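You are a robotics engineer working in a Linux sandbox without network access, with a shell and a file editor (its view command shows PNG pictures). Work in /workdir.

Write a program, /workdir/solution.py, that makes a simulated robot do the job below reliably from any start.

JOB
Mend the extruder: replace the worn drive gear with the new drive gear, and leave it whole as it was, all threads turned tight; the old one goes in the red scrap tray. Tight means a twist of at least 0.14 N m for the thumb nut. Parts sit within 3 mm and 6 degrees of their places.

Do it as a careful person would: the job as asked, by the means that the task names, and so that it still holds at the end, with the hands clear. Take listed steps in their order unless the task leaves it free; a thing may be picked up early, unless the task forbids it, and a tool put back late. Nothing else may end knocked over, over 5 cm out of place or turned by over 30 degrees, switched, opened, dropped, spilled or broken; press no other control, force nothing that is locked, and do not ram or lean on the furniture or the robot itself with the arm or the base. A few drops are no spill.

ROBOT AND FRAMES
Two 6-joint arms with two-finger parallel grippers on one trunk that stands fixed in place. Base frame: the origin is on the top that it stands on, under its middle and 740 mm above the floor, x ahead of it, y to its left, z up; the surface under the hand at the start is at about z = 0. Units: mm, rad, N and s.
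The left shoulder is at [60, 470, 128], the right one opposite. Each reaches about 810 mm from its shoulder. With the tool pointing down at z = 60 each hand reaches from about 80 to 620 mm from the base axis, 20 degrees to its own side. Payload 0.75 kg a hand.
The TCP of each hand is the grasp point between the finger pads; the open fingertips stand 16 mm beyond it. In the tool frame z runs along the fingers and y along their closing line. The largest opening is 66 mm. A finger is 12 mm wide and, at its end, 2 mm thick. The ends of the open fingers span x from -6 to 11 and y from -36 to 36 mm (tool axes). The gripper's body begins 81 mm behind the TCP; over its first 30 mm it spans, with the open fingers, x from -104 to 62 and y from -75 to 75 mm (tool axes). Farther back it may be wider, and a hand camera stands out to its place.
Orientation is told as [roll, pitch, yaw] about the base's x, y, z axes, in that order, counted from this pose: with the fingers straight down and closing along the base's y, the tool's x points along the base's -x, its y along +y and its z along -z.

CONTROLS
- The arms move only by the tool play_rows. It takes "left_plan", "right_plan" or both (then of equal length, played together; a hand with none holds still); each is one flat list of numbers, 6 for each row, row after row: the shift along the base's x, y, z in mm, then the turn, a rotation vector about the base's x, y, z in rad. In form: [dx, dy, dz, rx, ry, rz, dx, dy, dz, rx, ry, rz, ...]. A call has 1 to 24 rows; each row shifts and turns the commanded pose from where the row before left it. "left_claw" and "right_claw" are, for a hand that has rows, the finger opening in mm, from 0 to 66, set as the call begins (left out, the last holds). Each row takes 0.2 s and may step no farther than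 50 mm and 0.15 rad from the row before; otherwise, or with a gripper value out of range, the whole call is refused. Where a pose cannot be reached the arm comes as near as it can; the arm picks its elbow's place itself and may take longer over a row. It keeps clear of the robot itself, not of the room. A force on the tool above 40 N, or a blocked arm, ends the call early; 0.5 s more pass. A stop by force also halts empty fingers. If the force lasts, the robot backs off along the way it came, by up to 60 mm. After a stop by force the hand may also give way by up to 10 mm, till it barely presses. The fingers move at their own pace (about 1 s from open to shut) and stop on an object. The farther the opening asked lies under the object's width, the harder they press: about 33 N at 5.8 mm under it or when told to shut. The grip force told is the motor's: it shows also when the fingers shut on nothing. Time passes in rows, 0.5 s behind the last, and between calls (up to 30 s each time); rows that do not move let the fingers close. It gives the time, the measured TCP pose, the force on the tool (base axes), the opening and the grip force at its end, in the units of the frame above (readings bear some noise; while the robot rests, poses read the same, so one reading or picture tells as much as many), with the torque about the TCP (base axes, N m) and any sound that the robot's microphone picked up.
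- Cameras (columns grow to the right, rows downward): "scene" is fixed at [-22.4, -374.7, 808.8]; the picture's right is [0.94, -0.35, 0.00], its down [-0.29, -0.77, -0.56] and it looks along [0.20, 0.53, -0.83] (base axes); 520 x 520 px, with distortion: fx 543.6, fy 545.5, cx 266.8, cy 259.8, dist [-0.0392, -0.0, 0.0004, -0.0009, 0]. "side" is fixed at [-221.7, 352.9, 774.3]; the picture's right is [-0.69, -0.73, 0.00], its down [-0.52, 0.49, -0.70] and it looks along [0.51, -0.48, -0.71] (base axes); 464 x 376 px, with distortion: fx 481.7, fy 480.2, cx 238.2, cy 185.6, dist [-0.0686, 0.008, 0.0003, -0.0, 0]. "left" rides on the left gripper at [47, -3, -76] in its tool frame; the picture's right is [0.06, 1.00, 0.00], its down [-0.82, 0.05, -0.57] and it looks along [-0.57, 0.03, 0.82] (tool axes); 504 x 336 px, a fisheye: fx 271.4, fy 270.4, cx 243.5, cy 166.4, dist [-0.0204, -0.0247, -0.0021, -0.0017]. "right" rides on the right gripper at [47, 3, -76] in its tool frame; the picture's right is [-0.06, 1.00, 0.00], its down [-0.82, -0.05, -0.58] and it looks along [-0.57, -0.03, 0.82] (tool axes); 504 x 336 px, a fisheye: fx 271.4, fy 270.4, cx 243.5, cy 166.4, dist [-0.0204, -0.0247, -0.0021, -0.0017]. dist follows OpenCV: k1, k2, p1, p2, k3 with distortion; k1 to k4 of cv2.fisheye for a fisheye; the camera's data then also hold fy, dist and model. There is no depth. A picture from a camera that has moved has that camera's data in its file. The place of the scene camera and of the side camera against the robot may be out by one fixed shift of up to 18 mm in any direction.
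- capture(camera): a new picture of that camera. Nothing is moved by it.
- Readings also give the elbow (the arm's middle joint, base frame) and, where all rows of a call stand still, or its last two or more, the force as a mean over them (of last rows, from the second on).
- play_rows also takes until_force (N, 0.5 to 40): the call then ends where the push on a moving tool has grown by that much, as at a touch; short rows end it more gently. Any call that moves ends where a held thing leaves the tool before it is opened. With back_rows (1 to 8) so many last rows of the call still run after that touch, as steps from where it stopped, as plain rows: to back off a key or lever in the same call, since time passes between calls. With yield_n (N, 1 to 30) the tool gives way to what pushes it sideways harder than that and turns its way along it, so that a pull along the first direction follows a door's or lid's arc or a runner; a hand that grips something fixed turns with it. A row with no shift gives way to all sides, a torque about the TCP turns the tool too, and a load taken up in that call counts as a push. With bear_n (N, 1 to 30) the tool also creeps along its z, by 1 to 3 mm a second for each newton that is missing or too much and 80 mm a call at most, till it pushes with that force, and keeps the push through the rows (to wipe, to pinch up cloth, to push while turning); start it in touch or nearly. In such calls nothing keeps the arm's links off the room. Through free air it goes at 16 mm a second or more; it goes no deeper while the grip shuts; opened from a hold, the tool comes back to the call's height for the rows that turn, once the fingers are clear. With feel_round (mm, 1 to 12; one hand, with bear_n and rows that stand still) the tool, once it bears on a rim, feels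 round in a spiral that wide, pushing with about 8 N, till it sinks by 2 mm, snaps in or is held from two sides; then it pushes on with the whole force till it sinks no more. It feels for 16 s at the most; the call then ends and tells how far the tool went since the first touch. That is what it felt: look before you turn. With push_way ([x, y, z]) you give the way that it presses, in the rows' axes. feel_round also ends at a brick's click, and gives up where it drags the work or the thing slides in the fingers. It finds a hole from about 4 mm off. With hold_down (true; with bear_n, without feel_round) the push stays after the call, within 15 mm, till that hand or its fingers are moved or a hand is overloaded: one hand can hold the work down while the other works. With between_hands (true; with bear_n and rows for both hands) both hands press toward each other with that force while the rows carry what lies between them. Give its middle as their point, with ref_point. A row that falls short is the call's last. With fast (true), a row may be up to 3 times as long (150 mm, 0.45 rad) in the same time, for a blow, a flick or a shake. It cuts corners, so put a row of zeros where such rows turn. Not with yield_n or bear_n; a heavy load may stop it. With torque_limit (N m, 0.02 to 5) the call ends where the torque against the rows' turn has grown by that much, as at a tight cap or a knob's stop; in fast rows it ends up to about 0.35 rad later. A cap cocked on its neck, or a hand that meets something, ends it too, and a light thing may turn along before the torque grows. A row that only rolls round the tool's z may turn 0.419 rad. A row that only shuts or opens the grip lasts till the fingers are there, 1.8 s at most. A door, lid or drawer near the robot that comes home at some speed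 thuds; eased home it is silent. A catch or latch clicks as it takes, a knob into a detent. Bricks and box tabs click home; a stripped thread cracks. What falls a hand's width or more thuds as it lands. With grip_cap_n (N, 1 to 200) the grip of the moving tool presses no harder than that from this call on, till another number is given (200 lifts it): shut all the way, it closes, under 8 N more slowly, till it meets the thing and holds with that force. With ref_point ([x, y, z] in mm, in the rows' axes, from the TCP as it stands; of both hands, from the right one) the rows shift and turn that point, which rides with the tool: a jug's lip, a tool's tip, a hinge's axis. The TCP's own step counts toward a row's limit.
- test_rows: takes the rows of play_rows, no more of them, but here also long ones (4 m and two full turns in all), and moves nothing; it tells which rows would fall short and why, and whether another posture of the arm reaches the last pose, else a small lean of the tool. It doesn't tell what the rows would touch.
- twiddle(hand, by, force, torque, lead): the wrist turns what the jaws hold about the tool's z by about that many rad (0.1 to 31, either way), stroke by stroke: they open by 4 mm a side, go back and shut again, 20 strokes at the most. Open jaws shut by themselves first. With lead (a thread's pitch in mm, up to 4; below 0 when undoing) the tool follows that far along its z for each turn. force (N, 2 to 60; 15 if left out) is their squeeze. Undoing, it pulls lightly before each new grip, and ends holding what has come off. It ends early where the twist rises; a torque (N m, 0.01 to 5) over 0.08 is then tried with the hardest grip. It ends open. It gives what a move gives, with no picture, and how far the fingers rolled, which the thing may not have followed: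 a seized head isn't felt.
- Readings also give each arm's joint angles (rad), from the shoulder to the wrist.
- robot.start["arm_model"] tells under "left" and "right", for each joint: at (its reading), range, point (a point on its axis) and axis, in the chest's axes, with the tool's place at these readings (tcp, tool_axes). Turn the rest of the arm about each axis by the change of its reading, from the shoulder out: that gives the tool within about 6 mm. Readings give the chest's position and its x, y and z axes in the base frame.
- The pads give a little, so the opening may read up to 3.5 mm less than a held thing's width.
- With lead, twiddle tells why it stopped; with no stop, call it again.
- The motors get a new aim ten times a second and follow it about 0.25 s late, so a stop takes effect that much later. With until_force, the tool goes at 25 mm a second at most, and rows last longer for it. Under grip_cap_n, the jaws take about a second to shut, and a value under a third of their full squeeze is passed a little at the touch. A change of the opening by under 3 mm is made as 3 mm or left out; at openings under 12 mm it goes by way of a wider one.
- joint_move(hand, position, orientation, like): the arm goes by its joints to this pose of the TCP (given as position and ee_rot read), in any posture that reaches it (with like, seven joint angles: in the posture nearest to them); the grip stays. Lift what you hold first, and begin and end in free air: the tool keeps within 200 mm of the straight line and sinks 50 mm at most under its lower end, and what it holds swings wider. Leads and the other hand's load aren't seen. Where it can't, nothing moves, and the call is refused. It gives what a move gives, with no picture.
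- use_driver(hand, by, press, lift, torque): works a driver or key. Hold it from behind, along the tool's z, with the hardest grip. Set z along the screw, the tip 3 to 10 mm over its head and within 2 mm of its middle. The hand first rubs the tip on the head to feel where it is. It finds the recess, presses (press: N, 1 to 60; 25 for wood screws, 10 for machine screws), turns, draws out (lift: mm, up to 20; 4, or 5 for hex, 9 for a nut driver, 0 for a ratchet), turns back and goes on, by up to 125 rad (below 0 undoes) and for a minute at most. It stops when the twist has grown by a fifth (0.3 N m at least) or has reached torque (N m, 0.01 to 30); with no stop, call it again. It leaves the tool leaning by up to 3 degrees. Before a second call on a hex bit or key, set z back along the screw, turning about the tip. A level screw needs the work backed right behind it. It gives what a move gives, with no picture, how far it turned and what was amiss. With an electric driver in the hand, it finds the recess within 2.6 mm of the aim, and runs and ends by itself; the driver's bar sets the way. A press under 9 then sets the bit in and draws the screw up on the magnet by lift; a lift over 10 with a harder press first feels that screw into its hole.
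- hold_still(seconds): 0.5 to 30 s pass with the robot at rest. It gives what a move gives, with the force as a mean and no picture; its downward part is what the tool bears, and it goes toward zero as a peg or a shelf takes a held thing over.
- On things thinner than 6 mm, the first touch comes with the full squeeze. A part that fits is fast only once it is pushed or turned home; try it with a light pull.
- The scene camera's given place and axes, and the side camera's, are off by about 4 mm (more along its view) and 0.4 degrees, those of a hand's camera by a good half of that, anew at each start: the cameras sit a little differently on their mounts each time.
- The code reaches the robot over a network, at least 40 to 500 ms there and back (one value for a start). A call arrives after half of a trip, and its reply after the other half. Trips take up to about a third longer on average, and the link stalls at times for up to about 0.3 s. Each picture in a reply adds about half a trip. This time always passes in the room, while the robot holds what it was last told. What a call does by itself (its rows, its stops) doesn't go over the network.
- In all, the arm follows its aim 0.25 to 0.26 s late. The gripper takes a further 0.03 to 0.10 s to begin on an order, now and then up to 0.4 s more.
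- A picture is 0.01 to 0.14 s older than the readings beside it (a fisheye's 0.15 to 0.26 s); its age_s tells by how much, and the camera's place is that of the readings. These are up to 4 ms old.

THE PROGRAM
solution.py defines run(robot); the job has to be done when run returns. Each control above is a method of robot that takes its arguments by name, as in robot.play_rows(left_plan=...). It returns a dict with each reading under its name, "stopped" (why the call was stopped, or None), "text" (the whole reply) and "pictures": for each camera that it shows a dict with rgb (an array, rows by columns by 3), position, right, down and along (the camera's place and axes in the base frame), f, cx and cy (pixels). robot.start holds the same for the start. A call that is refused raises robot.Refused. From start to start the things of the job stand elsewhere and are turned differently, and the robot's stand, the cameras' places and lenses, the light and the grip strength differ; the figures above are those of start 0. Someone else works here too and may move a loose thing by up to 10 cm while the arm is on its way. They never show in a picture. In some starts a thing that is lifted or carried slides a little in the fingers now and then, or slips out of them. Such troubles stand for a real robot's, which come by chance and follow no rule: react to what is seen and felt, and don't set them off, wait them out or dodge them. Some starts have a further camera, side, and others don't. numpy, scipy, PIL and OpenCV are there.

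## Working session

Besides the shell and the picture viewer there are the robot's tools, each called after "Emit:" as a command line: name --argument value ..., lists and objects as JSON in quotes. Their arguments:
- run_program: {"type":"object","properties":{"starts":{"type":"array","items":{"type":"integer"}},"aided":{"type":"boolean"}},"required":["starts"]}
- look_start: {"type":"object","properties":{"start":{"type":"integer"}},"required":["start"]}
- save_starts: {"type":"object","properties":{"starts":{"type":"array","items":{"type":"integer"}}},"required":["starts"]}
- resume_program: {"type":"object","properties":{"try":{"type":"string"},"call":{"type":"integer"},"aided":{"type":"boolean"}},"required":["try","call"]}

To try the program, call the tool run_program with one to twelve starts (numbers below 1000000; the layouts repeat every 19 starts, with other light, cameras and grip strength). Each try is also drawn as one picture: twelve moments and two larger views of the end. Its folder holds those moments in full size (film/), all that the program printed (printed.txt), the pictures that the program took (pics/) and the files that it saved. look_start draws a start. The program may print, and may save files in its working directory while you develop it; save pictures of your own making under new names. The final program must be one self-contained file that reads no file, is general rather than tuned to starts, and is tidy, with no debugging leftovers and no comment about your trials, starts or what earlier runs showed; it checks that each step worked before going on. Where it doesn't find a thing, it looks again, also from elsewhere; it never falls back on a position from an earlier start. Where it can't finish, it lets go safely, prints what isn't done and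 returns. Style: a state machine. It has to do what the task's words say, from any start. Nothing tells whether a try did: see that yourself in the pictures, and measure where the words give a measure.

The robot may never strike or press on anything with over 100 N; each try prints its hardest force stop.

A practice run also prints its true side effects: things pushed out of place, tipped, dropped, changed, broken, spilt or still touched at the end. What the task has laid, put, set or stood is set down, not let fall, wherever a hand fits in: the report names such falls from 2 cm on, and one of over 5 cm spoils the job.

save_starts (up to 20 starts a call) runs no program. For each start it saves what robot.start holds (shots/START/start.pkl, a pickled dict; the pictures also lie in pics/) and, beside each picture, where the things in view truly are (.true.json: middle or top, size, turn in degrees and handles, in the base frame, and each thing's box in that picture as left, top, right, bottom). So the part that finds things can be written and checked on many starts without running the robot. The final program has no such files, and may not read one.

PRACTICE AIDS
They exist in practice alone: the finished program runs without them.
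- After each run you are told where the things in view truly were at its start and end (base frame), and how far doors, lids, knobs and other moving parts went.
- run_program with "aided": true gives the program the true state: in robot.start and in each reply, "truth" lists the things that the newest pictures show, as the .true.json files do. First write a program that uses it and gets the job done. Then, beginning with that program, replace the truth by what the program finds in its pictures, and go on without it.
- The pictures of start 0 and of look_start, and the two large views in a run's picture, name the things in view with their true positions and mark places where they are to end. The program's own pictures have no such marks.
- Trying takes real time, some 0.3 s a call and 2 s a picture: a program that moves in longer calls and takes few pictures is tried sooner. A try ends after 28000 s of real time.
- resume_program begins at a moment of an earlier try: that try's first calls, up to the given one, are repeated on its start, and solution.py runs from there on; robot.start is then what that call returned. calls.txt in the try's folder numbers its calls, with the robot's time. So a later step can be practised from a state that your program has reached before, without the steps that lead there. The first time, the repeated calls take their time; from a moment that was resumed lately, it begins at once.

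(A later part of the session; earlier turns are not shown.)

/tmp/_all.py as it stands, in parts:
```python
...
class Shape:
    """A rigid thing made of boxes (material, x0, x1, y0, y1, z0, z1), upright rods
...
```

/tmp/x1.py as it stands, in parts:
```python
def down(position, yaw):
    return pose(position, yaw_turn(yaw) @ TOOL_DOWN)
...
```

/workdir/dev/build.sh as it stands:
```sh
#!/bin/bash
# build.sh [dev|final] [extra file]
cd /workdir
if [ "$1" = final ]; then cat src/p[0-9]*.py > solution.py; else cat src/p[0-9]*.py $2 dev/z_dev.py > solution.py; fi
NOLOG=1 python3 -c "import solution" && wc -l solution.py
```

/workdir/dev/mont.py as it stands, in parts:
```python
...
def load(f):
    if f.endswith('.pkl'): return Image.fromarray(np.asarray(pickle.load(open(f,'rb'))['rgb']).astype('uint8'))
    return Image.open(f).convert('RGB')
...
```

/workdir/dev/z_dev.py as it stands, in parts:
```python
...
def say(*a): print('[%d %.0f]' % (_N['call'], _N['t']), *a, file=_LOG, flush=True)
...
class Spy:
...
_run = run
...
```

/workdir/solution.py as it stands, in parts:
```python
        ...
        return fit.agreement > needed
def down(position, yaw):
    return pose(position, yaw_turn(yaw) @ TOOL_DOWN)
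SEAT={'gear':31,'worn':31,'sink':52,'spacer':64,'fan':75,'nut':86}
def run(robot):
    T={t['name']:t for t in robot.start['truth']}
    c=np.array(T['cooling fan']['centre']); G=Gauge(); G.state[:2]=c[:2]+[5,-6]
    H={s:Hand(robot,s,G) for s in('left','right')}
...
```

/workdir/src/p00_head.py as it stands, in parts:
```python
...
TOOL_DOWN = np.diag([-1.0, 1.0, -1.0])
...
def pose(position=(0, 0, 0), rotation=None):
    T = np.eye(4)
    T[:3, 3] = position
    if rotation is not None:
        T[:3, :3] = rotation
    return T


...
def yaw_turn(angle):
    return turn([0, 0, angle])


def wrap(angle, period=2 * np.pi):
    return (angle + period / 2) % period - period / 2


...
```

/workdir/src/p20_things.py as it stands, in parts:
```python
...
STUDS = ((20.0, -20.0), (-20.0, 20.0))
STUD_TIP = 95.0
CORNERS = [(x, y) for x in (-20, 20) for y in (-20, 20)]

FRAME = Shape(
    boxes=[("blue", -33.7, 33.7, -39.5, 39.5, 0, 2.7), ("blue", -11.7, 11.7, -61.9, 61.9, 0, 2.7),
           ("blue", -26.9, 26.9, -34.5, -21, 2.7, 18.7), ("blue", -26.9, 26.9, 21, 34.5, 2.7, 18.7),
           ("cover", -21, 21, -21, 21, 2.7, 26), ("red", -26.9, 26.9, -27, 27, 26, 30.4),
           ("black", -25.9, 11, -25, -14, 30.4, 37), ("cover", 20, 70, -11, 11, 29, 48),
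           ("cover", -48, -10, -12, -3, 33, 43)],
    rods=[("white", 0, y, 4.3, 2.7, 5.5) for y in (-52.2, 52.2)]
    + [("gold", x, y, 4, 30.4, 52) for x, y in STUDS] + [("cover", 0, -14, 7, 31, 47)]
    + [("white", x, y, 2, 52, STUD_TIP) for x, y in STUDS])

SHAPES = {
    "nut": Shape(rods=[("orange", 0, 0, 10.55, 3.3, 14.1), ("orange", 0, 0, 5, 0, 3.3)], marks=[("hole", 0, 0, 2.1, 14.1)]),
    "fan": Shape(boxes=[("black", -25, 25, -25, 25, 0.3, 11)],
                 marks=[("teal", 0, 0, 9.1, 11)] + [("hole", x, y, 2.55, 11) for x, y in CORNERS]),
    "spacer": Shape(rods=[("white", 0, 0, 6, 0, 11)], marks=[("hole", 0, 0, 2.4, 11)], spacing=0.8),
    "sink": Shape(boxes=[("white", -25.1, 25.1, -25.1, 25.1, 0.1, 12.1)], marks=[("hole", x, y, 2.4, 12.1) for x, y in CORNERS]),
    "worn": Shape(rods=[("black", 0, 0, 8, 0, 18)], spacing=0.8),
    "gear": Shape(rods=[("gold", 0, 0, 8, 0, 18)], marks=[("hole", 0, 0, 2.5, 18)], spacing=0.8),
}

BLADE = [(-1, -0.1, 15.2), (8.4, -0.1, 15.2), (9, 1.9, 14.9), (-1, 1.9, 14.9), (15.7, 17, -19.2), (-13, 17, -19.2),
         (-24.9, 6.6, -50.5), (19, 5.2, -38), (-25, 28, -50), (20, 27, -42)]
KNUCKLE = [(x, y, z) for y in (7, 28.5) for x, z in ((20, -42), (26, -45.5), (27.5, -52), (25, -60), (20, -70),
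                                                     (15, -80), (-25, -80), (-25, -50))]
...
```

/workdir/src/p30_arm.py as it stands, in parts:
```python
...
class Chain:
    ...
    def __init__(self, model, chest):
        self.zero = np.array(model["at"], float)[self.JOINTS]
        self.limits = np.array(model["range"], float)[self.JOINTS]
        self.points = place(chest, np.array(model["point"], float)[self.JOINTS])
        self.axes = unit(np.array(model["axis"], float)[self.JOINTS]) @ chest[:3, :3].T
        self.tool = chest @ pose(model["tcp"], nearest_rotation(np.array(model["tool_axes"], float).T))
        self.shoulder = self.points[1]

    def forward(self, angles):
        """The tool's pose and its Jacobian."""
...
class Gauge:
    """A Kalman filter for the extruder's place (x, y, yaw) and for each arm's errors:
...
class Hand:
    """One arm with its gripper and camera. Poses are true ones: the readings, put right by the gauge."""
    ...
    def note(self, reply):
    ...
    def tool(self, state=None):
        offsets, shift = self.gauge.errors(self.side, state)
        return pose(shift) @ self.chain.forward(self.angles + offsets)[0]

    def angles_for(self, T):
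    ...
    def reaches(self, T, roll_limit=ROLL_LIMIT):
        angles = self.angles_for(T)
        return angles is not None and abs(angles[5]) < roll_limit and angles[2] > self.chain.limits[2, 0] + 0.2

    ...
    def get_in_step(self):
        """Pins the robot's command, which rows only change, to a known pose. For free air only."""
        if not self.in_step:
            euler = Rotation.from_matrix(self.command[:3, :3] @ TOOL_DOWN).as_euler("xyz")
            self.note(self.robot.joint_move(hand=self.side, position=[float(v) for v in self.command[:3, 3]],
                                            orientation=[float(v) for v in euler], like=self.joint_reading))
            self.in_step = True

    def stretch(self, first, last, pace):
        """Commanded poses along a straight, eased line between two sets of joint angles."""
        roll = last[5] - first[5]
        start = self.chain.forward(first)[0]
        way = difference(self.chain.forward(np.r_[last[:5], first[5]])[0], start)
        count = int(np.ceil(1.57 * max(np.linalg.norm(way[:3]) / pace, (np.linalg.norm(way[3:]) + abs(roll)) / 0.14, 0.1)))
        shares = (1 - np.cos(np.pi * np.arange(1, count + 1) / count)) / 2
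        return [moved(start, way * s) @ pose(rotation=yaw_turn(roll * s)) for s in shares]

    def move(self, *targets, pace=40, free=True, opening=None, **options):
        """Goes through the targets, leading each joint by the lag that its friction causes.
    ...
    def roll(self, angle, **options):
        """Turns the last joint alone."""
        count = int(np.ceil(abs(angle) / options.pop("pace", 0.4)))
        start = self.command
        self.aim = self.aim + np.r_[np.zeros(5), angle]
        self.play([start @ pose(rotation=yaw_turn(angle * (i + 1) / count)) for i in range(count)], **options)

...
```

View /tmp/v.png

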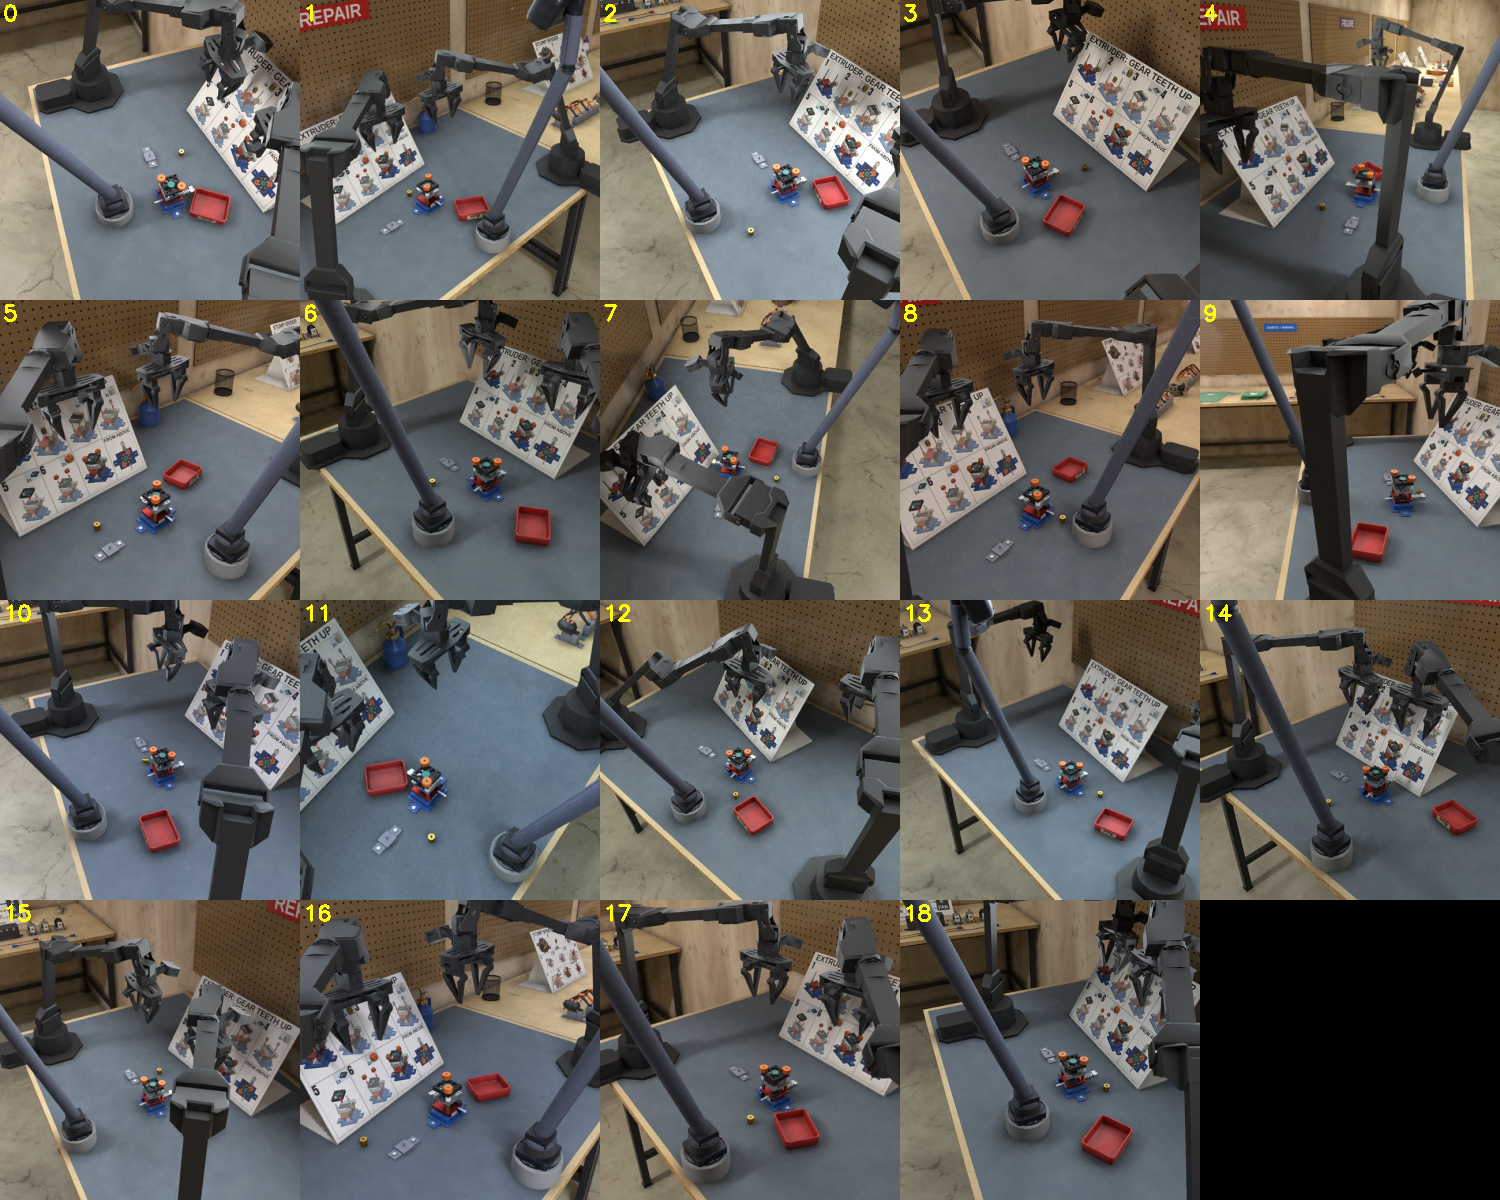

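```bash
cd /workdir; python3 - <<'E'
import re
p='src/p00_head.py'; s=open(p).read()
s=s.replace('''def wrap(''','''def down(position, yaw):
    """A tool pose with the fingers straight down."""
    return pose(position, yaw_turn(yaw) @ TOOL_DOWN)


def wrap(''')
open(p,'w').write(s)
p='src/p20_things.py'; s=open(p).read()
a=s.index('FRAME = Shape('); b=s.index('BLADE =')
s=s[:a]+'''FRAME = Shape(
    boxes=[("blue", -33.75, 33.75, -39.45, 39.45, 0, 2.9), ("blue", -11.65, 11.65, -61.8, 61.8, 0, 2.9),
           ("blue", -27, 27, -34, -21, 2.9, 18), ("blue", -27, 27, 21, 34, 2.9, 18),
           ("cover", -21, 21, -21, 21, 2.9, 25.2), ("red", -26.8, 26.8, -27, 26.7, 25.2, 30.4),
           ("black", -25.6, 10.8, -25.8, -12.3, 30.4, 38.1), ("cover", 27.5, 72, -17, 1, 19, 36),
           ("cover", -52, -27.5, -11, -5, 25, 31)],
    rods=[("white", 0, y, 4.35, 2.9, 6.4) for y in (-52.2, 52.2)] + [("white", 0, -15.5, 5.85, 38.1, 46.6)]
    + [("gold", x, y, 4.06, 30.4, 52) for x, y in STUDS] + [("white", x, y, 1.7, 52, STUD_TIP - 0.5) for x, y in STUDS])

SHAPES = {
    "nut": Shape(rods=[("orange", 0, 0, 10.55, 3.3, 14.1), ("orange", 0, 0, 5, 0, 3.3)],
                 marks=[("hole", 0, 0, 2.06, 14.1)]),
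    "fan": Shape(boxes=[("black", -24.9, 24.9, -24.9, 24.9, 0.2, 11)],
                 marks=[("teal", 0, 0, 9.1, 11)] + [("hole", x, y, 2.56, 11) for x, y in CORNERS]),
    "spacer": Shape(rods=[("white", 0, 0, 6, 0, 11)], marks=[("hole", 0, 0, 2.34, 11)], spacing=0.8),
    "sink": Shape(boxes=[("metal", 14, 25.05, -24.9, 24.9, 0, 12), ("metal", -25.05, -14, -24.9, 24.9, 0, 12),
                         ("cover", -14, 14, -24.9, 24.9, 0, 11.9)],
                  marks=[("hole", x, y, 2.56, 12) for x, y in CORNERS]),
    "worn": Shape(rods=[("black", 0, 0, 8, 0, 18)], spacing=0.8),
    "gear": Shape(rods=[("gold", 0, 0, 8, 0, 18)], marks=[("hole", 0, 0, 2.5, 18)], spacing=0.8),
}

'''+s[b:]
open(p,'w').write(s)
p='src/p30_arm.py'; s=open(p).read()
s=s.replace('''        self.shoulder = self.points[1]
''','''        self.shoulder = self.points[1]
        self.spin = np.sign(self.axes[5] @ self.tool[:3, 2])
''')
s=s.replace("roll = last[5] - first[5]","roll = (last[5] - first[5]) * self.chain.spin")
s=s.replace("np.r_[np.zeros(5), angle]","np.r_[np.zeros(5), angle * self.chain.spin]")
open(p,'w').write(s)
E
cat > /tmp/x2.py <<'E'
def run(robot):
    rng=np.random.default_rng(1); G=Gauge(); H={s:Hand(robot,s,G) for s in('left','right')}; D=[]
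    for s,h in H.items():
        h.get_in_step(); h.move(down((250,330 if s=='left' else -330,240),0))
    for s,h in H.items():
        sg=1 if s=='left' else -1
        def go(T,kind,**k):
            q0=h.angles.copy(); a0=h.aim.copy(); h.move(T,**k); D.append(dict(side=s,kind=kind,q0=q0,a0=a0,q=h.angles.copy(),aim=h.aim.copy(),lever=h.chain.forward(h.angles)[1][2],goal=h.angles_for(T),F=h.force))
        for i in range(14):
            while True:
                p=np.array([rng.uniform(130,270),sg*rng.uniform(-100,330),rng.uniform(150,190)])
                if abs(p[1])>200 and rng.random()<.6: p[2]=rng.uniform(70,120)
                T=down(p,-sg*np.pi/2+rng.uniform(-.6,.6))
                if h.reaches(T): break
            cur=h.tool()
            if cur[2,3]<150: go(pose((0,0,160-cur[2,3]))@cur,'up')
            go(pose((0,0,max(20,160-p[2])))@T,'far'); go(T,'down',pace=8)
            for j in range(2):
                go(pose(rng.normal(0,2.5,3))@T,'small',pace=3)
            if i%3==0:
                q0=h.angles.copy(); h.note(robot.hold_still(seconds=3)); D.append(dict(side=s,kind='hold',q0=q0,a0=h.aim.copy(),q=h.angles.copy(),aim=h.aim.copy(),lever=h.chain.forward(h.angles)[1][2],goal=q0,F=h.force))
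        cur=h.tool(); h.move(pose((0,0,200-cur[2,3]))@cur,down((250,sg*330,240),0))
    pickle.dump(D,open('lag.pkl','wb'))
E
dev/build.sh dev /tmp/x2.py
```

```text
812 solution.py
```

Emit:
run_program --starts '[2,11,15,16]'

```text
start 2: the program crashed; ended at 142 s after 63 calls; force stops 0; side effects: none; picture: runs/010_start2/film.png
truly, at the start (base frame, mm): new drive gear middle [98.0, -105.0, 9.0], turned -117.0 degrees; heat sink middle [255.0, -20.0, 58.0], turned -90.0 degrees; spacer middle [275.0, -40.0, 69.0], turned -90.0 degrees; spacer middle [235.0, 0.0, 69.0], turned -90.0 degrees; cooling fan middle [255.0, -20.0, 80.0], turned -90.0 degrees; thumb nut middle [275.0, -40.0, 93.0], turned -90.0 degrees; thumb nut middle [235.0, 0.0, 93.0], turned -90.0 degrees; red scrap tray top [368.0, -98.0, 4.0], turned -103.0 degrees; extruder leaflet middle [543.0, 37.0, 133.0], turned -87.0 degrees; scrap tray middle [368.0, -98.0, 14.0], turned -103.0 degrees; oil can middle [650.0, -320.0, 93.0], turned -70.0 degrees
truly, at the end (base frame, mm): new drive gear middle [98.0, -105.0, 9.0], turned -117.0 degrees; heat sink middle [255.0, -20.0, 58.0], turned -90.0 degrees; spacer middle [275.0, -40.0, 69.0], turned -90.0 degrees; spacer middle [235.0, 0.0, 69.0], turned -90.0 degrees; cooling fan middle [255.0, -20.0, 80.0], turned -90.0 degrees; thumb nut middle [275.0, -40.0, 93.0], turned -90.0 degrees; thumb nut middle [235.0, 0.0, 93.0], turned -90.0 degrees; red scrap tray top [368.0, -98.0, 4.0], turned -103.0 degrees; scrap tray middle [368.0, -98.0, 14.0], turned -103.0 degrees; extruder leaflet middle [543.0, 37.0, 133.0], turned -87.0 degrees
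Traceback (most recent call last):
  File "solution.py", line 812, in run
    _run(Spy(robot))
    ~~~~^^^^^^^^^^^^
  File "solution.py", line 752, in run
    go(pose((0,0,max(20,160-p[2])))@T,'far'); go(T,'down',pace=8)
    ~~^^^^^^^^^^^^^^^^^^^^^^^^^^^^^^^^^^^^^^
  File "solution.py", line 743, in go
    q0=h.angles.copy(); a0=h.aim.copy(); h.move(T,**k); D.append(dict(side=s,kind=kind,q0=q0,a0=a0,q=h.angles.copy(),aim=h.aim.copy(),lever=h.chain.forward(h.angles)[1][2],goal=h.angles_for(T),F=h.force))
                                         ~~~~~~^^^^^^^
  File "solution.py", line 800, in _move
    _mv(s, *t, **k); say('  move', s.side[0], inspect.stack()[1].function, t[-1][:3, 3].round(1), 'miss', six(s.miss(t[-1])).round(1), 'F', s.force, 'op', s.opening)
    ~~~^^^^^^^^^^^^
  File "solution.py", line 661, in move
    raise Trouble("a pose is out of the %s arm's reach" % self.side)
<run_path>.Trouble: a pose is out of the left arm's reach

start 11: the program crashed; ended at 155 s after 63 calls; force stops 0; side effects: none; picture: runs/010_start11/film.png
truly, at the start (base frame, mm): new drive gear middle [170.0, 69.0, 9.0], turned -173.0 degrees; heat sink middle [255.0, -20.0, 58.0], turned -90.0 degrees; spacer middle [275.0, -40.0, 69.0], turned -90.0 degrees; spacer middle [235.0, 0.0, 69.0], turned -90.0 degrees; cooling fan middle [255.0, -20.0, 80.0], turned -90.0 degrees; thumb nut middle [275.0, -40.0, 93.0], turned -90.0 degrees; thumb nut middle [235.0, 0.0, 93.0], turned -90.0 degrees; red scrap tray top [360.0, 13.0, 4.0], turned 50.0 degrees; scrap tray middle [360.0, 13.0, 14.0], turned 50.0 degrees; extruder leaflet middle [577.0, 48.0, 133.0], turned -84.0 degrees; oil can middle [650.0, -320.0, 93.0], turned -70.0 degrees
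truly, at the end (base frame, mm): new drive gear middle [170.0, 69.0, 9.0], turned -173.0 degrees; heat sink middle [255.0, -20.0, 58.0], turned -90.0 degrees; spacer middle [275.0, -40.0, 69.0], turned -90.0 degrees; spacer middle [235.0, 0.0, 69.0], turned -90.0 degrees; cooling fan middle [255.0, -20.0, 80.0], turned -90.0 degrees; thumb nut middle [275.0, -40.0, 93.0], turned -90.0 degrees; thumb nut middle [235.0, 0.0, 93.0], turned -90.0 degrees; red scrap tray top [360.0, 13.0, 4.0], turned 50.0 degrees; scrap tray middle [360.0, 13.0, 14.0], turned 50.0 degrees; extruder leaflet middle [577.0, 48.0, 133.0], turned -84.0 degrees
Traceback (most recent call last):
  File "solution.py", line 812, in run
    _run(Spy(robot))
    ~~~~^^^^^^^^^^^^
  File "solution.py", line 752, in run
    go(pose((0,0,max(20,160-p[2])))@T,'far'); go(T,'down',pace=8)
    ~~^^^^^^^^^^^^^^^^^^^^^^^^^^^^^^^^^^^^^^
  File "solution.py", line 743, in go
    q0=h.angles.copy(); a0=h.aim.copy(); h.move(T,**k); D.append(dict(side=s,kind=kind,q0=q0,a0=a0,q=h.angles.copy(),aim=h.aim.copy(),lever=h.chain.forward(h.angles)[1][2],goal=h.angles_for(T),F=h.force))
                                         ~~~~~~^^^^^^^
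  File "solution.py", line 800, in _move
    _mv(s, *t, **k); say('  move', s.side[0], inspect.stack()[1].function, t[-1][:3, 3].round(1), 'miss', six(s.miss(t[-1])).round(1), 'F', s.force, 'op', s.opening)
    ~~~^^^^^^^^^^^^
  File "solution.py", line 661, in move
    raise Trouble("a pose is out of the %s arm's reach" % self.side)
<run_path>.Trouble: a pose is out of the left arm's reach

start 15: the program crashed; ended at 140 s after 63 calls; force stops 0; side effects: none; picture: runs/010_start15/film.png
truly, at the start (base frame, mm): new drive gear middle [344.0, 153.0, 9.0], turned 80.0 degrees; heat sink middle [255.0, 30.0, 58.0], turned -90.0 degrees; spacer middle [275.0, 10.0, 69.0], turned -90.0 degrees; spacer middle [235.0, 50.0, 69.0], turned -90.0 degrees; cooling fan middle [255.0, 30.0, 80.0], turned -90.0 degrees; thumb nut middle [275.0, 10.0, 93.0], turned -90.0 degrees; thumb nut middle [235.0, 50.0, 93.0], turned -90.0 degrees; red scrap tray top [342.0, -106.0, 4.0], turned -117.0 degrees; scrap tray middle [342.0, -106.0, 14.0], turned -117.0 degrees; extruder leaflet middle [560.0, 62.0, 133.0], turned -82.0 degrees; oil can middle [650.0, -270.0, 93.0], turned -70.0 degrees
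truly, at the end (base frame, mm): new drive gear middle [344.0, 153.0, 9.0], turned 80.0 degrees; heat sink middle [255.0, 30.0, 58.0], turned -90.0 degrees; spacer middle [275.0, 10.0, 69.0], turned -90.0 degrees; spacer middle [235.0, 50.0, 69.0], turned -90.0 degrees; cooling fan middle [255.0, 30.0, 80.0], turned -90.0 degrees; thumb nut middle [275.0, 10.0, 93.0], turned -90.0 degrees; thumb nut middle [235.0, 50.0, 93.0], turned -90.0 degrees; red scrap tray top [342.0, -106.0, 4.0], turned -117.0 degrees; scrap tray middle [342.0, -106.0, 14.0], turned -117.0 degrees; extruder leaflet middle [560.0, 62.0, 133.0], turned -82.0 degrees
Traceback (most recent call last):
  File "solution.py", line 812, in run
    _run(Spy(robot))
    ~~~~^^^^^^^^^^^^
  File "solution.py", line 752, in run
    go(pose((0,0,max(20,160-p[2])))@T,'far'); go(T,'down',pace=8)
    ~~^^^^^^^^^^^^^^^^^^^^^^^^^^^^^^^^^^^^^^
  File "solution.py", line 743, in go
    q0=h.angles.copy(); a0=h.aim.copy(); h.move(T,**k); D.append(dict(side=s,kind=kind,q0=q0,a0=a0,q=h.angles.copy(),aim=h.aim.copy(),lever=h.chain.forward(h.angles)[1][2],goal=h.angles_for(T),F=h.force))
                                         ~~~~~~^^^^^^^
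  File "solution.py", line 800, in _move
    _mv(s, *t, **k); say('  move', s.side[0], inspect.stack()[1].function, t[-1][:3, 3].round(1), 'miss', six(s.miss(t[-1])).round(1), 'F', s.force, 'op', s.opening)
    ~~~^^^^^^^^^^^^
  File "solution.py", line 661, in move
    raise Trouble("a pose is out of the %s arm's reach" % self.side)
<run_path>.Trouble: a pose is out of the left arm's reach

start 16: the program crashed; ended at 133 s after 63 calls; force stops 0; side effects: none; picture: runs/010_start16/film.png
truly, at the start (base frame, mm): new drive gear middle [325.0, 180.0, 9.0], turned -139.0 degrees; heat sink middle [255.0, -20.0, 58.0], turned -90.0 degrees; spacer middle [275.0, -40.0, 69.0], turned -90.0 degrees; spacer middle [235.0, 0.0, 69.0], turned -90.0 degrees; cooling fan middle [255.0, -20.0, 80.0], turned -90.0 degrees; thumb nut middle [275.0, -40.0, 93.0], turned -90.0 degrees; thumb nut middle [235.0, 0.0, 93.0], turned -90.0 degrees; red scrap tray top [235.0, -164.0, 4.0], turned 60.0 degrees; extruder leaflet middle [491.0, 24.0, 133.0], turned -83.0 degrees; scrap tray middle [235.0, -164.0, 14.0], turned 60.0 degrees
truly, at the end (base frame, mm): new drive gear middle [325.0, 180.0, 9.0], turned -139.0 degrees; heat sink middle [255.0, -20.0, 58.0], turned -90.0 degrees; spacer middle [275.0, -40.0, 69.0], turned -90.0 degrees; spacer middle [235.0, 0.0, 69.0], turned -90.0 degrees; cooling fan middle [255.0, -20.0, 80.0], turned -90.0 degrees; thumb nut middle [275.0, -40.0, 93.0], turned -90.0 degrees; thumb nut middle [235.0, 0.0, 93.0], turned -90.0 degrees; red scrap tray top [235.0, -164.0, 4.0], turned 60.0 degrees; scrap tray middle [235.0, -164.0, 14.0], turned 60.0 degrees; extruder leaflet middle [491.0, 24.0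, 133.0], turned -83.0 degrees
Traceback (most recent call last):
  File "solution.py", line 812, in run
    _run(Spy(robot))
    ~~~~^^^^^^^^^^^^
  File "solution.py", line 752, in run
    go(pose((0,0,max(20,160-p[2])))@T,'far'); go(T,'down',pace=8)
    ~~^^^^^^^^^^^^^^^^^^^^^^^^^^^^^^^^^^^^^^
  File "solution.py", line 743, in go
    q0=h.angles.copy(); a0=h.aim.copy(); h.move(T,**k); D.append(dict(side=s,kind=kind,q0=q0,a0=a0,q=h.angles.copy(),aim=h.aim.copy(),lever=h.chain.forward(h.angles)[1][2],goal=h.angles_for(T),F=h.force))
                                         ~~~~~~^^^^^^^
  File "solution.py", line 800, in _move
    _mv(s, *t, **k); say('  move', s.side[0], inspect.stack()[1].function, t[-1][:3, 3].round(1), 'miss', six(s.miss(t[-1])).round(1), 'F', s.force, 'op', s.opening)
    ~~~^^^^^^^^^^^^
  File "solution.py", line 661, in move
    raise Trouble("a pose is out of the %s arm's reach" % self.side)
<run_path>.Trouble: a pose is out of the left arm's reach
```

```bash
cd /workdir; sed -i 's/if h.reaches(T): break/if h.reaches(pose((0,-sg*10,30))@T) and h.reaches(pose((0,-sg*10,0))@T): break/' /tmp/x2.py
python3 - <<'E'
p='dev/z_dev.py'; s=open(p).read()
s=s.replace('''    _run(Spy(robot))''','''    try: _run(Spy(robot))
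    except Exception:
        import traceback; t = traceback.format_exc(); say(t); print('CRASH', ' | '.join(l.strip() for l in t.strip().split('\\n')[-5:] if '~~' not in l and '^^' not in l)[-330:])''')
open(p,'w').write(s)
E
dev/build.sh dev /tmp/x2.py
```

```text
814 solution.py
```

Emit:
run_program --starts '[2,11,15]' --aided true

```text
start 2: the program ran to its end; ended at 307 s after 133 calls; force stops 0; side effects: none; picture: runs/011_start2/film.png
truly, at the start (base frame, mm): new drive gear middle [98.0, -105.0, 9.0], turned -117.0 degrees; heat sink middle [255.0, -20.0, 58.0], turned -90.0 degrees; spacer middle [275.0, -40.0, 69.0], turned -90.0 degrees; spacer middle [235.0, 0.0, 69.0], turned -90.0 degrees; cooling fan middle [255.0, -20.0, 80.0], turned -90.0 degrees; thumb nut middle [275.0, -40.0, 93.0], turned -90.0 degrees; thumb nut middle [235.0, 0.0, 93.0], turned -90.0 degrees; red scrap tray top [368.0, -98.0, 4.0], turned -103.0 degrees; extruder leaflet middle [543.0, 37.0, 133.0], turned -87.0 degrees; scrap tray middle [368.0, -98.0, 14.0], turned -103.0 degrees; oil can middle [650.0, -320.0, 93.0], turned -70.0 degrees
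truly, at the end (base frame, mm): new drive gear middle [98.0, -105.0, 9.0], turned -117.0 degrees; heat sink middle [255.0, -20.0, 58.0], turned -90.0 degrees; spacer middle [275.0, -40.0, 69.0], turned -90.0 degrees; spacer middle [235.0, 0.0, 69.0], turned -90.0 degrees; cooling fan middle [255.0, -20.0, 80.0], turned -90.0 degrees; thumb nut middle [275.0, -40.0, 93.0], turned -90.0 degrees; thumb nut middle [235.0, 0.0, 93.0], turned -90.0 degrees; red scrap tray top [368.0, -98.0, 4.0], turned -103.0 degrees; scrap tray middle [368.0, -98.0, 14.0], turned -103.0 degrees; extruder leaflet middle [543.0, 37.0, 133.0], turned -87.0 degrees

start 11: the program ran to its end; ended at 335 s after 133 calls; force stops 0; side effects: none; picture: runs/011_start11/film.png
truly, at the start (base frame, mm): new drive gear middle [170.0, 69.0, 9.0], turned -173.0 degrees; heat sink middle [255.0, -20.0, 58.0], turned -90.0 degrees; spacer middle [275.0, -40.0, 69.0], turned -90.0 degrees; spacer middle [235.0, 0.0, 69.0], turned -90.0 degrees; cooling fan middle [255.0, -20.0, 80.0], turned -90.0 degrees; thumb nut middle [275.0, -40.0, 93.0], turned -90.0 degrees; thumb nut middle [235.0, 0.0, 93.0], turned -90.0 degrees; red scrap tray top [360.0, 13.0, 4.0], turned 50.0 degrees; scrap tray middle [360.0, 13.0, 14.0], turned 50.0 degrees; extruder leaflet middle [577.0, 48.0, 133.0], turned -84.0 degrees; oil can middle [650.0, -320.0, 93.0], turned -70.0 degrees
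truly, at the end (base frame, mm): new drive gear middle [170.0, 69.0, 9.0], turned -173.0 degrees; heat sink middle [255.0, -20.0, 58.0], turned -90.0 degrees; spacer middle [275.0, -40.0, 69.0], turned -90.0 degrees; spacer middle [235.0, 0.0, 69.0], turned -90.0 degrees; cooling fan middle [255.0, -20.0, 80.0], turned -90.0 degrees; thumb nut middle [275.0, -40.0, 93.0], turned -90.0 degrees; thumb nut middle [235.0, 0.0, 93.0], turned -90.0 degrees; red scrap tray top [360.0, 13.0, 4.0], turned 50.0 degrees; scrap tray middle [360.0, 13.0, 14.0], turned 50.0 degrees

start 15: the program ran to its end; ended at 300 s after 133 calls; force stops 0; side effects: none; picture: runs/011_start15/film.png
truly, at the start (base frame, mm): new drive gear middle [344.0, 153.0, 9.0], turned 80.0 degrees; heat sink middle [255.0, 30.0, 58.0], turned -90.0 degrees; spacer middle [275.0, 10.0, 69.0], turned -90.0 degrees; spacer middle [235.0, 50.0, 69.0], turned -90.0 degrees; cooling fan middle [255.0, 30.0, 80.0], turned -90.0 degrees; thumb nut middle [275.0, 10.0, 93.0], turned -90.0 degrees; thumb nut middle [235.0, 50.0, 93.0], turned -90.0 degrees; red scrap tray top [342.0, -106.0, 4.0], turned -117.0 degrees; scrap tray middle [342.0, -106.0, 14.0], turned -117.0 degrees; extruder leaflet middle [560.0, 62.0, 133.0], turned -82.0 degrees; oil can middle [650.0, -270.0, 93.0], turned -70.0 degrees
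truly, at the end (base frame, mm): new drive gear middle [344.0, 153.0, 9.0], turned 80.0 degrees; heat sink middle [255.0, 30.0, 58.0], turned -90.0 degrees; spacer middle [275.0, 10.0, 69.0], turned -90.0 degrees; spacer middle [235.0, 50.0, 69.0], turned -90.0 degrees; cooling fan middle [255.0, 30.0, 80.0], turned -90.0 degrees; thumb nut middle [275.0, 10.0, 93.0], turned -90.0 degrees; thumb nut middle [235.0, 50.0, 93.0], turned -90.0 degrees; red scrap tray top [342.0, -106.0, 4.0], turned -117.0 degrees; scrap tray middle [342.0, -106.0, 14.0], turned -117.0 degrees; extruder leaflet middle [560.0, 62.0, 133.0], turned -82.0 degrees
```

```bash
cd /workdir; cat > /tmp/lagfit.py <<'E'
import pickle,numpy as np,glob
import matplotlib
np.set_printoptions(suppress=True,linewidth=200,precision=1)
E
python3 -c "import matplotlib" 2>&1; cat > /tmp/lagfit.py <<'E'
import pickle,numpy as np,glob
np.set_printoptions(suppress=True,linewidth=200,precision=1)
for f in sorted(glob.glob('runs/011_*/lag.pkl')):
    D=pickle.load(open(f,'rb'))
    for side in('left','right'):
        d=[x for x in D if x['side']==side and x['kind']!='hold']
        print(f[5:16],side,'hold creep mrad',np.array([np.abs(x['q']-x['q0']) for x in D if x['side']==side and x['kind']=='hold']).mean(0)*1e3)
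        for j in range(6):
            m=[x for x in d if abs(x['q'][j]-x['q0'][j])>3e-3]
            w=np.array([np.sign(x['q'][j]-x['q0'][j]) for x in m]); L=np.array([x['lever'][j]/400 for x in m]); y=np.array([x['aim'][j]-x['q'][j] for x in m])*1e3
            A=np.c_[np.ones(len(w)),w,L,w*abs(L)] if j in(1,2) else np.c_[np.ones(len(w)),w]
            t=np.linalg.lstsq(A,y,rcond=None)[0]; r=y-A@t
            big=np.array([x['kind']!='small' for x in m])
            print('   j',j,'n',len(w),t,'rms %.1f'%r.std(),'small bias %.1f'%((r*w)[~big].mean()),'L %.2f..%.2f'%(L.min(),L.max()))
E
python3 /tmp/lagfit.py
```

```text
Traceback (most recent call last):
  File "<string>", line 1, in <module>
    import matplotlib
ModuleNotFoundError: No module named 'matplotlib'
011_start11 left hold creep mrad [0.7 0.5 2.  0.4 1.4 0.6]
   j 0 n 46 [-2.4  6. ] rms 3.6 small bias -0.6 L -0.00..-0.00
   j 1 n 41 [ 7.1 -1.  23.1 11.7] rms 2.5 small bias -0.7 L -1.13..-0.43
   j 2 n 53 [  1.4 -10.1  14.5  25.7] rms 3.1 small bias -0.0 L -0.75..-0.65
   j 3 n 15 [ 1.5 -0.7] rms 1.2 small bias -0.5 L -0.00..0.00
   j 4 n 52 [-1.  1.] rms 2.6 small bias 0.2 L -0.01..0.01
   j 5 n 54 [-2.4  4.1] rms 4.8 small bias -0.9 L -0.00..0.00
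011_start11 right hold creep mrad [0.7 2.2 1.4 0.6 1.2 1. ]
   j 0 n 40 [-1.8  5.1] rms 2.2 small bias 0.7 L 0.00..0.00
   j 1 n 54 [12.4  4.9 28.1  4.9] rms 7.6 small bias -0.0 L -1.32..-0.65
   j 2 n 53 [-46.9  10.9 -53.3  -1.9] rms 7.0 small bias -1.2 L -0.75..-0.64
   j 3 n 21 [ 0.5 -0.8] rms 1.9 small bias 0.5 L -0.00..0.00
   j 4 n 52 [-3.4  0.4] rms 5.0 small bias -0.8 L -0.01..0.01
   j 5 n 51 [-2.9  4.8] rms 3.8 small bias -0.9 L -0.00..0.00
011_start15 left hold creep mrad [0.4 0.6 2.  0.6 1.1 0.4]
   j 0 n 43 [-1.6  4.6] rms 2.5 small bias 0.4 L -0.00..-0.00
   j 1 n 46 [ 2.1  1.5 15.6  8.8] rms 2.4 small bias -0.5 L -1.13..-0.43
   j 2 n 52 [ -0.7  15.3  16.1 -10.9] rms 4.2 small bias -0.5 L -0.75..-0.66
   j 3 n 21 [ 0.9 -0.4] rms 2.0 small bias 0.1 L -0.00..0.00
   j 4 n 54 [1.5 0.3] rms 3.8 small bias -0.1 L -0.01..0.01
   j 5 n 50 [-1.4  4.3] rms 3.8 small bias -0.5 L -0.00..0.00
011_start15 right hold creep mrad [0.6 0.7 2.6 0.4 0.9 0.7]
   j 0 n 42 [1.5 4.8] rms 2.3 small bias 0.2 L 0.00..0.00
   j 1 n 46 [-1.9 -1.4 14.6 12.7] rms 3.3 small bias 0.2 L -1.32..-0.65
   j 2 n 52 [ 19.8 -23.4  38.6  45. ] rms 4.6 small bias -0.5 L -0.75..-0.63
   j 3 n 23 [ 0.5 -0.3] rms 1.9 small bias -0.6 L -0.00..0.00
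   j 4 n 49 [-2.2  1.5] rms 4.2 small bias -0.7 L -0.01..0.01
   j 5 n 43 [0.8 3.6] rms 4.0 small bias -0.5 L -0.00..0.00
011_start2/ left hold creep mrad [1.  0.9 1.8 0.6 0.5 0.7]
   j 0 n 43 [1.4 5.5] rms 3.2 small bias 1.5 L -0.00..-0.00
   j 1 n 49 [-0.1 -0.6 16.5 11.4] rms 2.8 small bias -1.3 L -1.13..-0.43
   j 2 n 49 [ 20.1 -13.5  39.3  28.1] rms 3.7 small bias -0.8 L -0.75..-0.66
   j 3 n 16 [ 0.9 -0.9] rms 1.3 small bias -0.3 L -0.00..0.00
   j 4 n 54 [-0.4  0.5] rms 3.4 small bias -0.8 L -0.01..0.01
   j 5 n 44 [3.4 4.5] rms 4.1 small bias -0.0 L -0.00..0.00
011_start2/ right hold creep mrad [0.4 1.3 2.7 0.7 1.2 0.5]
   j 0 n 40 [1.7 4.4] rms 2.9 small bias 0.1 L 0.00..0.00
   j 1 n 50 [ 2.1  1.3 17.8  9.3] rms 4.8 small bias 0.3 L -1.32..-0.65
   j 2 n 56 [11.7 -4.8 31.  17.4] rms 5.1 small bias -1.6 L -0.75..-0.64
   j 3 n 19 [0.5 0.1] rms 1.3 small bias -0.4 L -0.00..0.00
   j 4 n 55 [0.3 1.9] rms 4.3 small bias -1.5 L -0.01..0.01
   j 5 n 43 [0.7 3.3] rms 5.2 small bias 0.8 L -0.00..0.00
```

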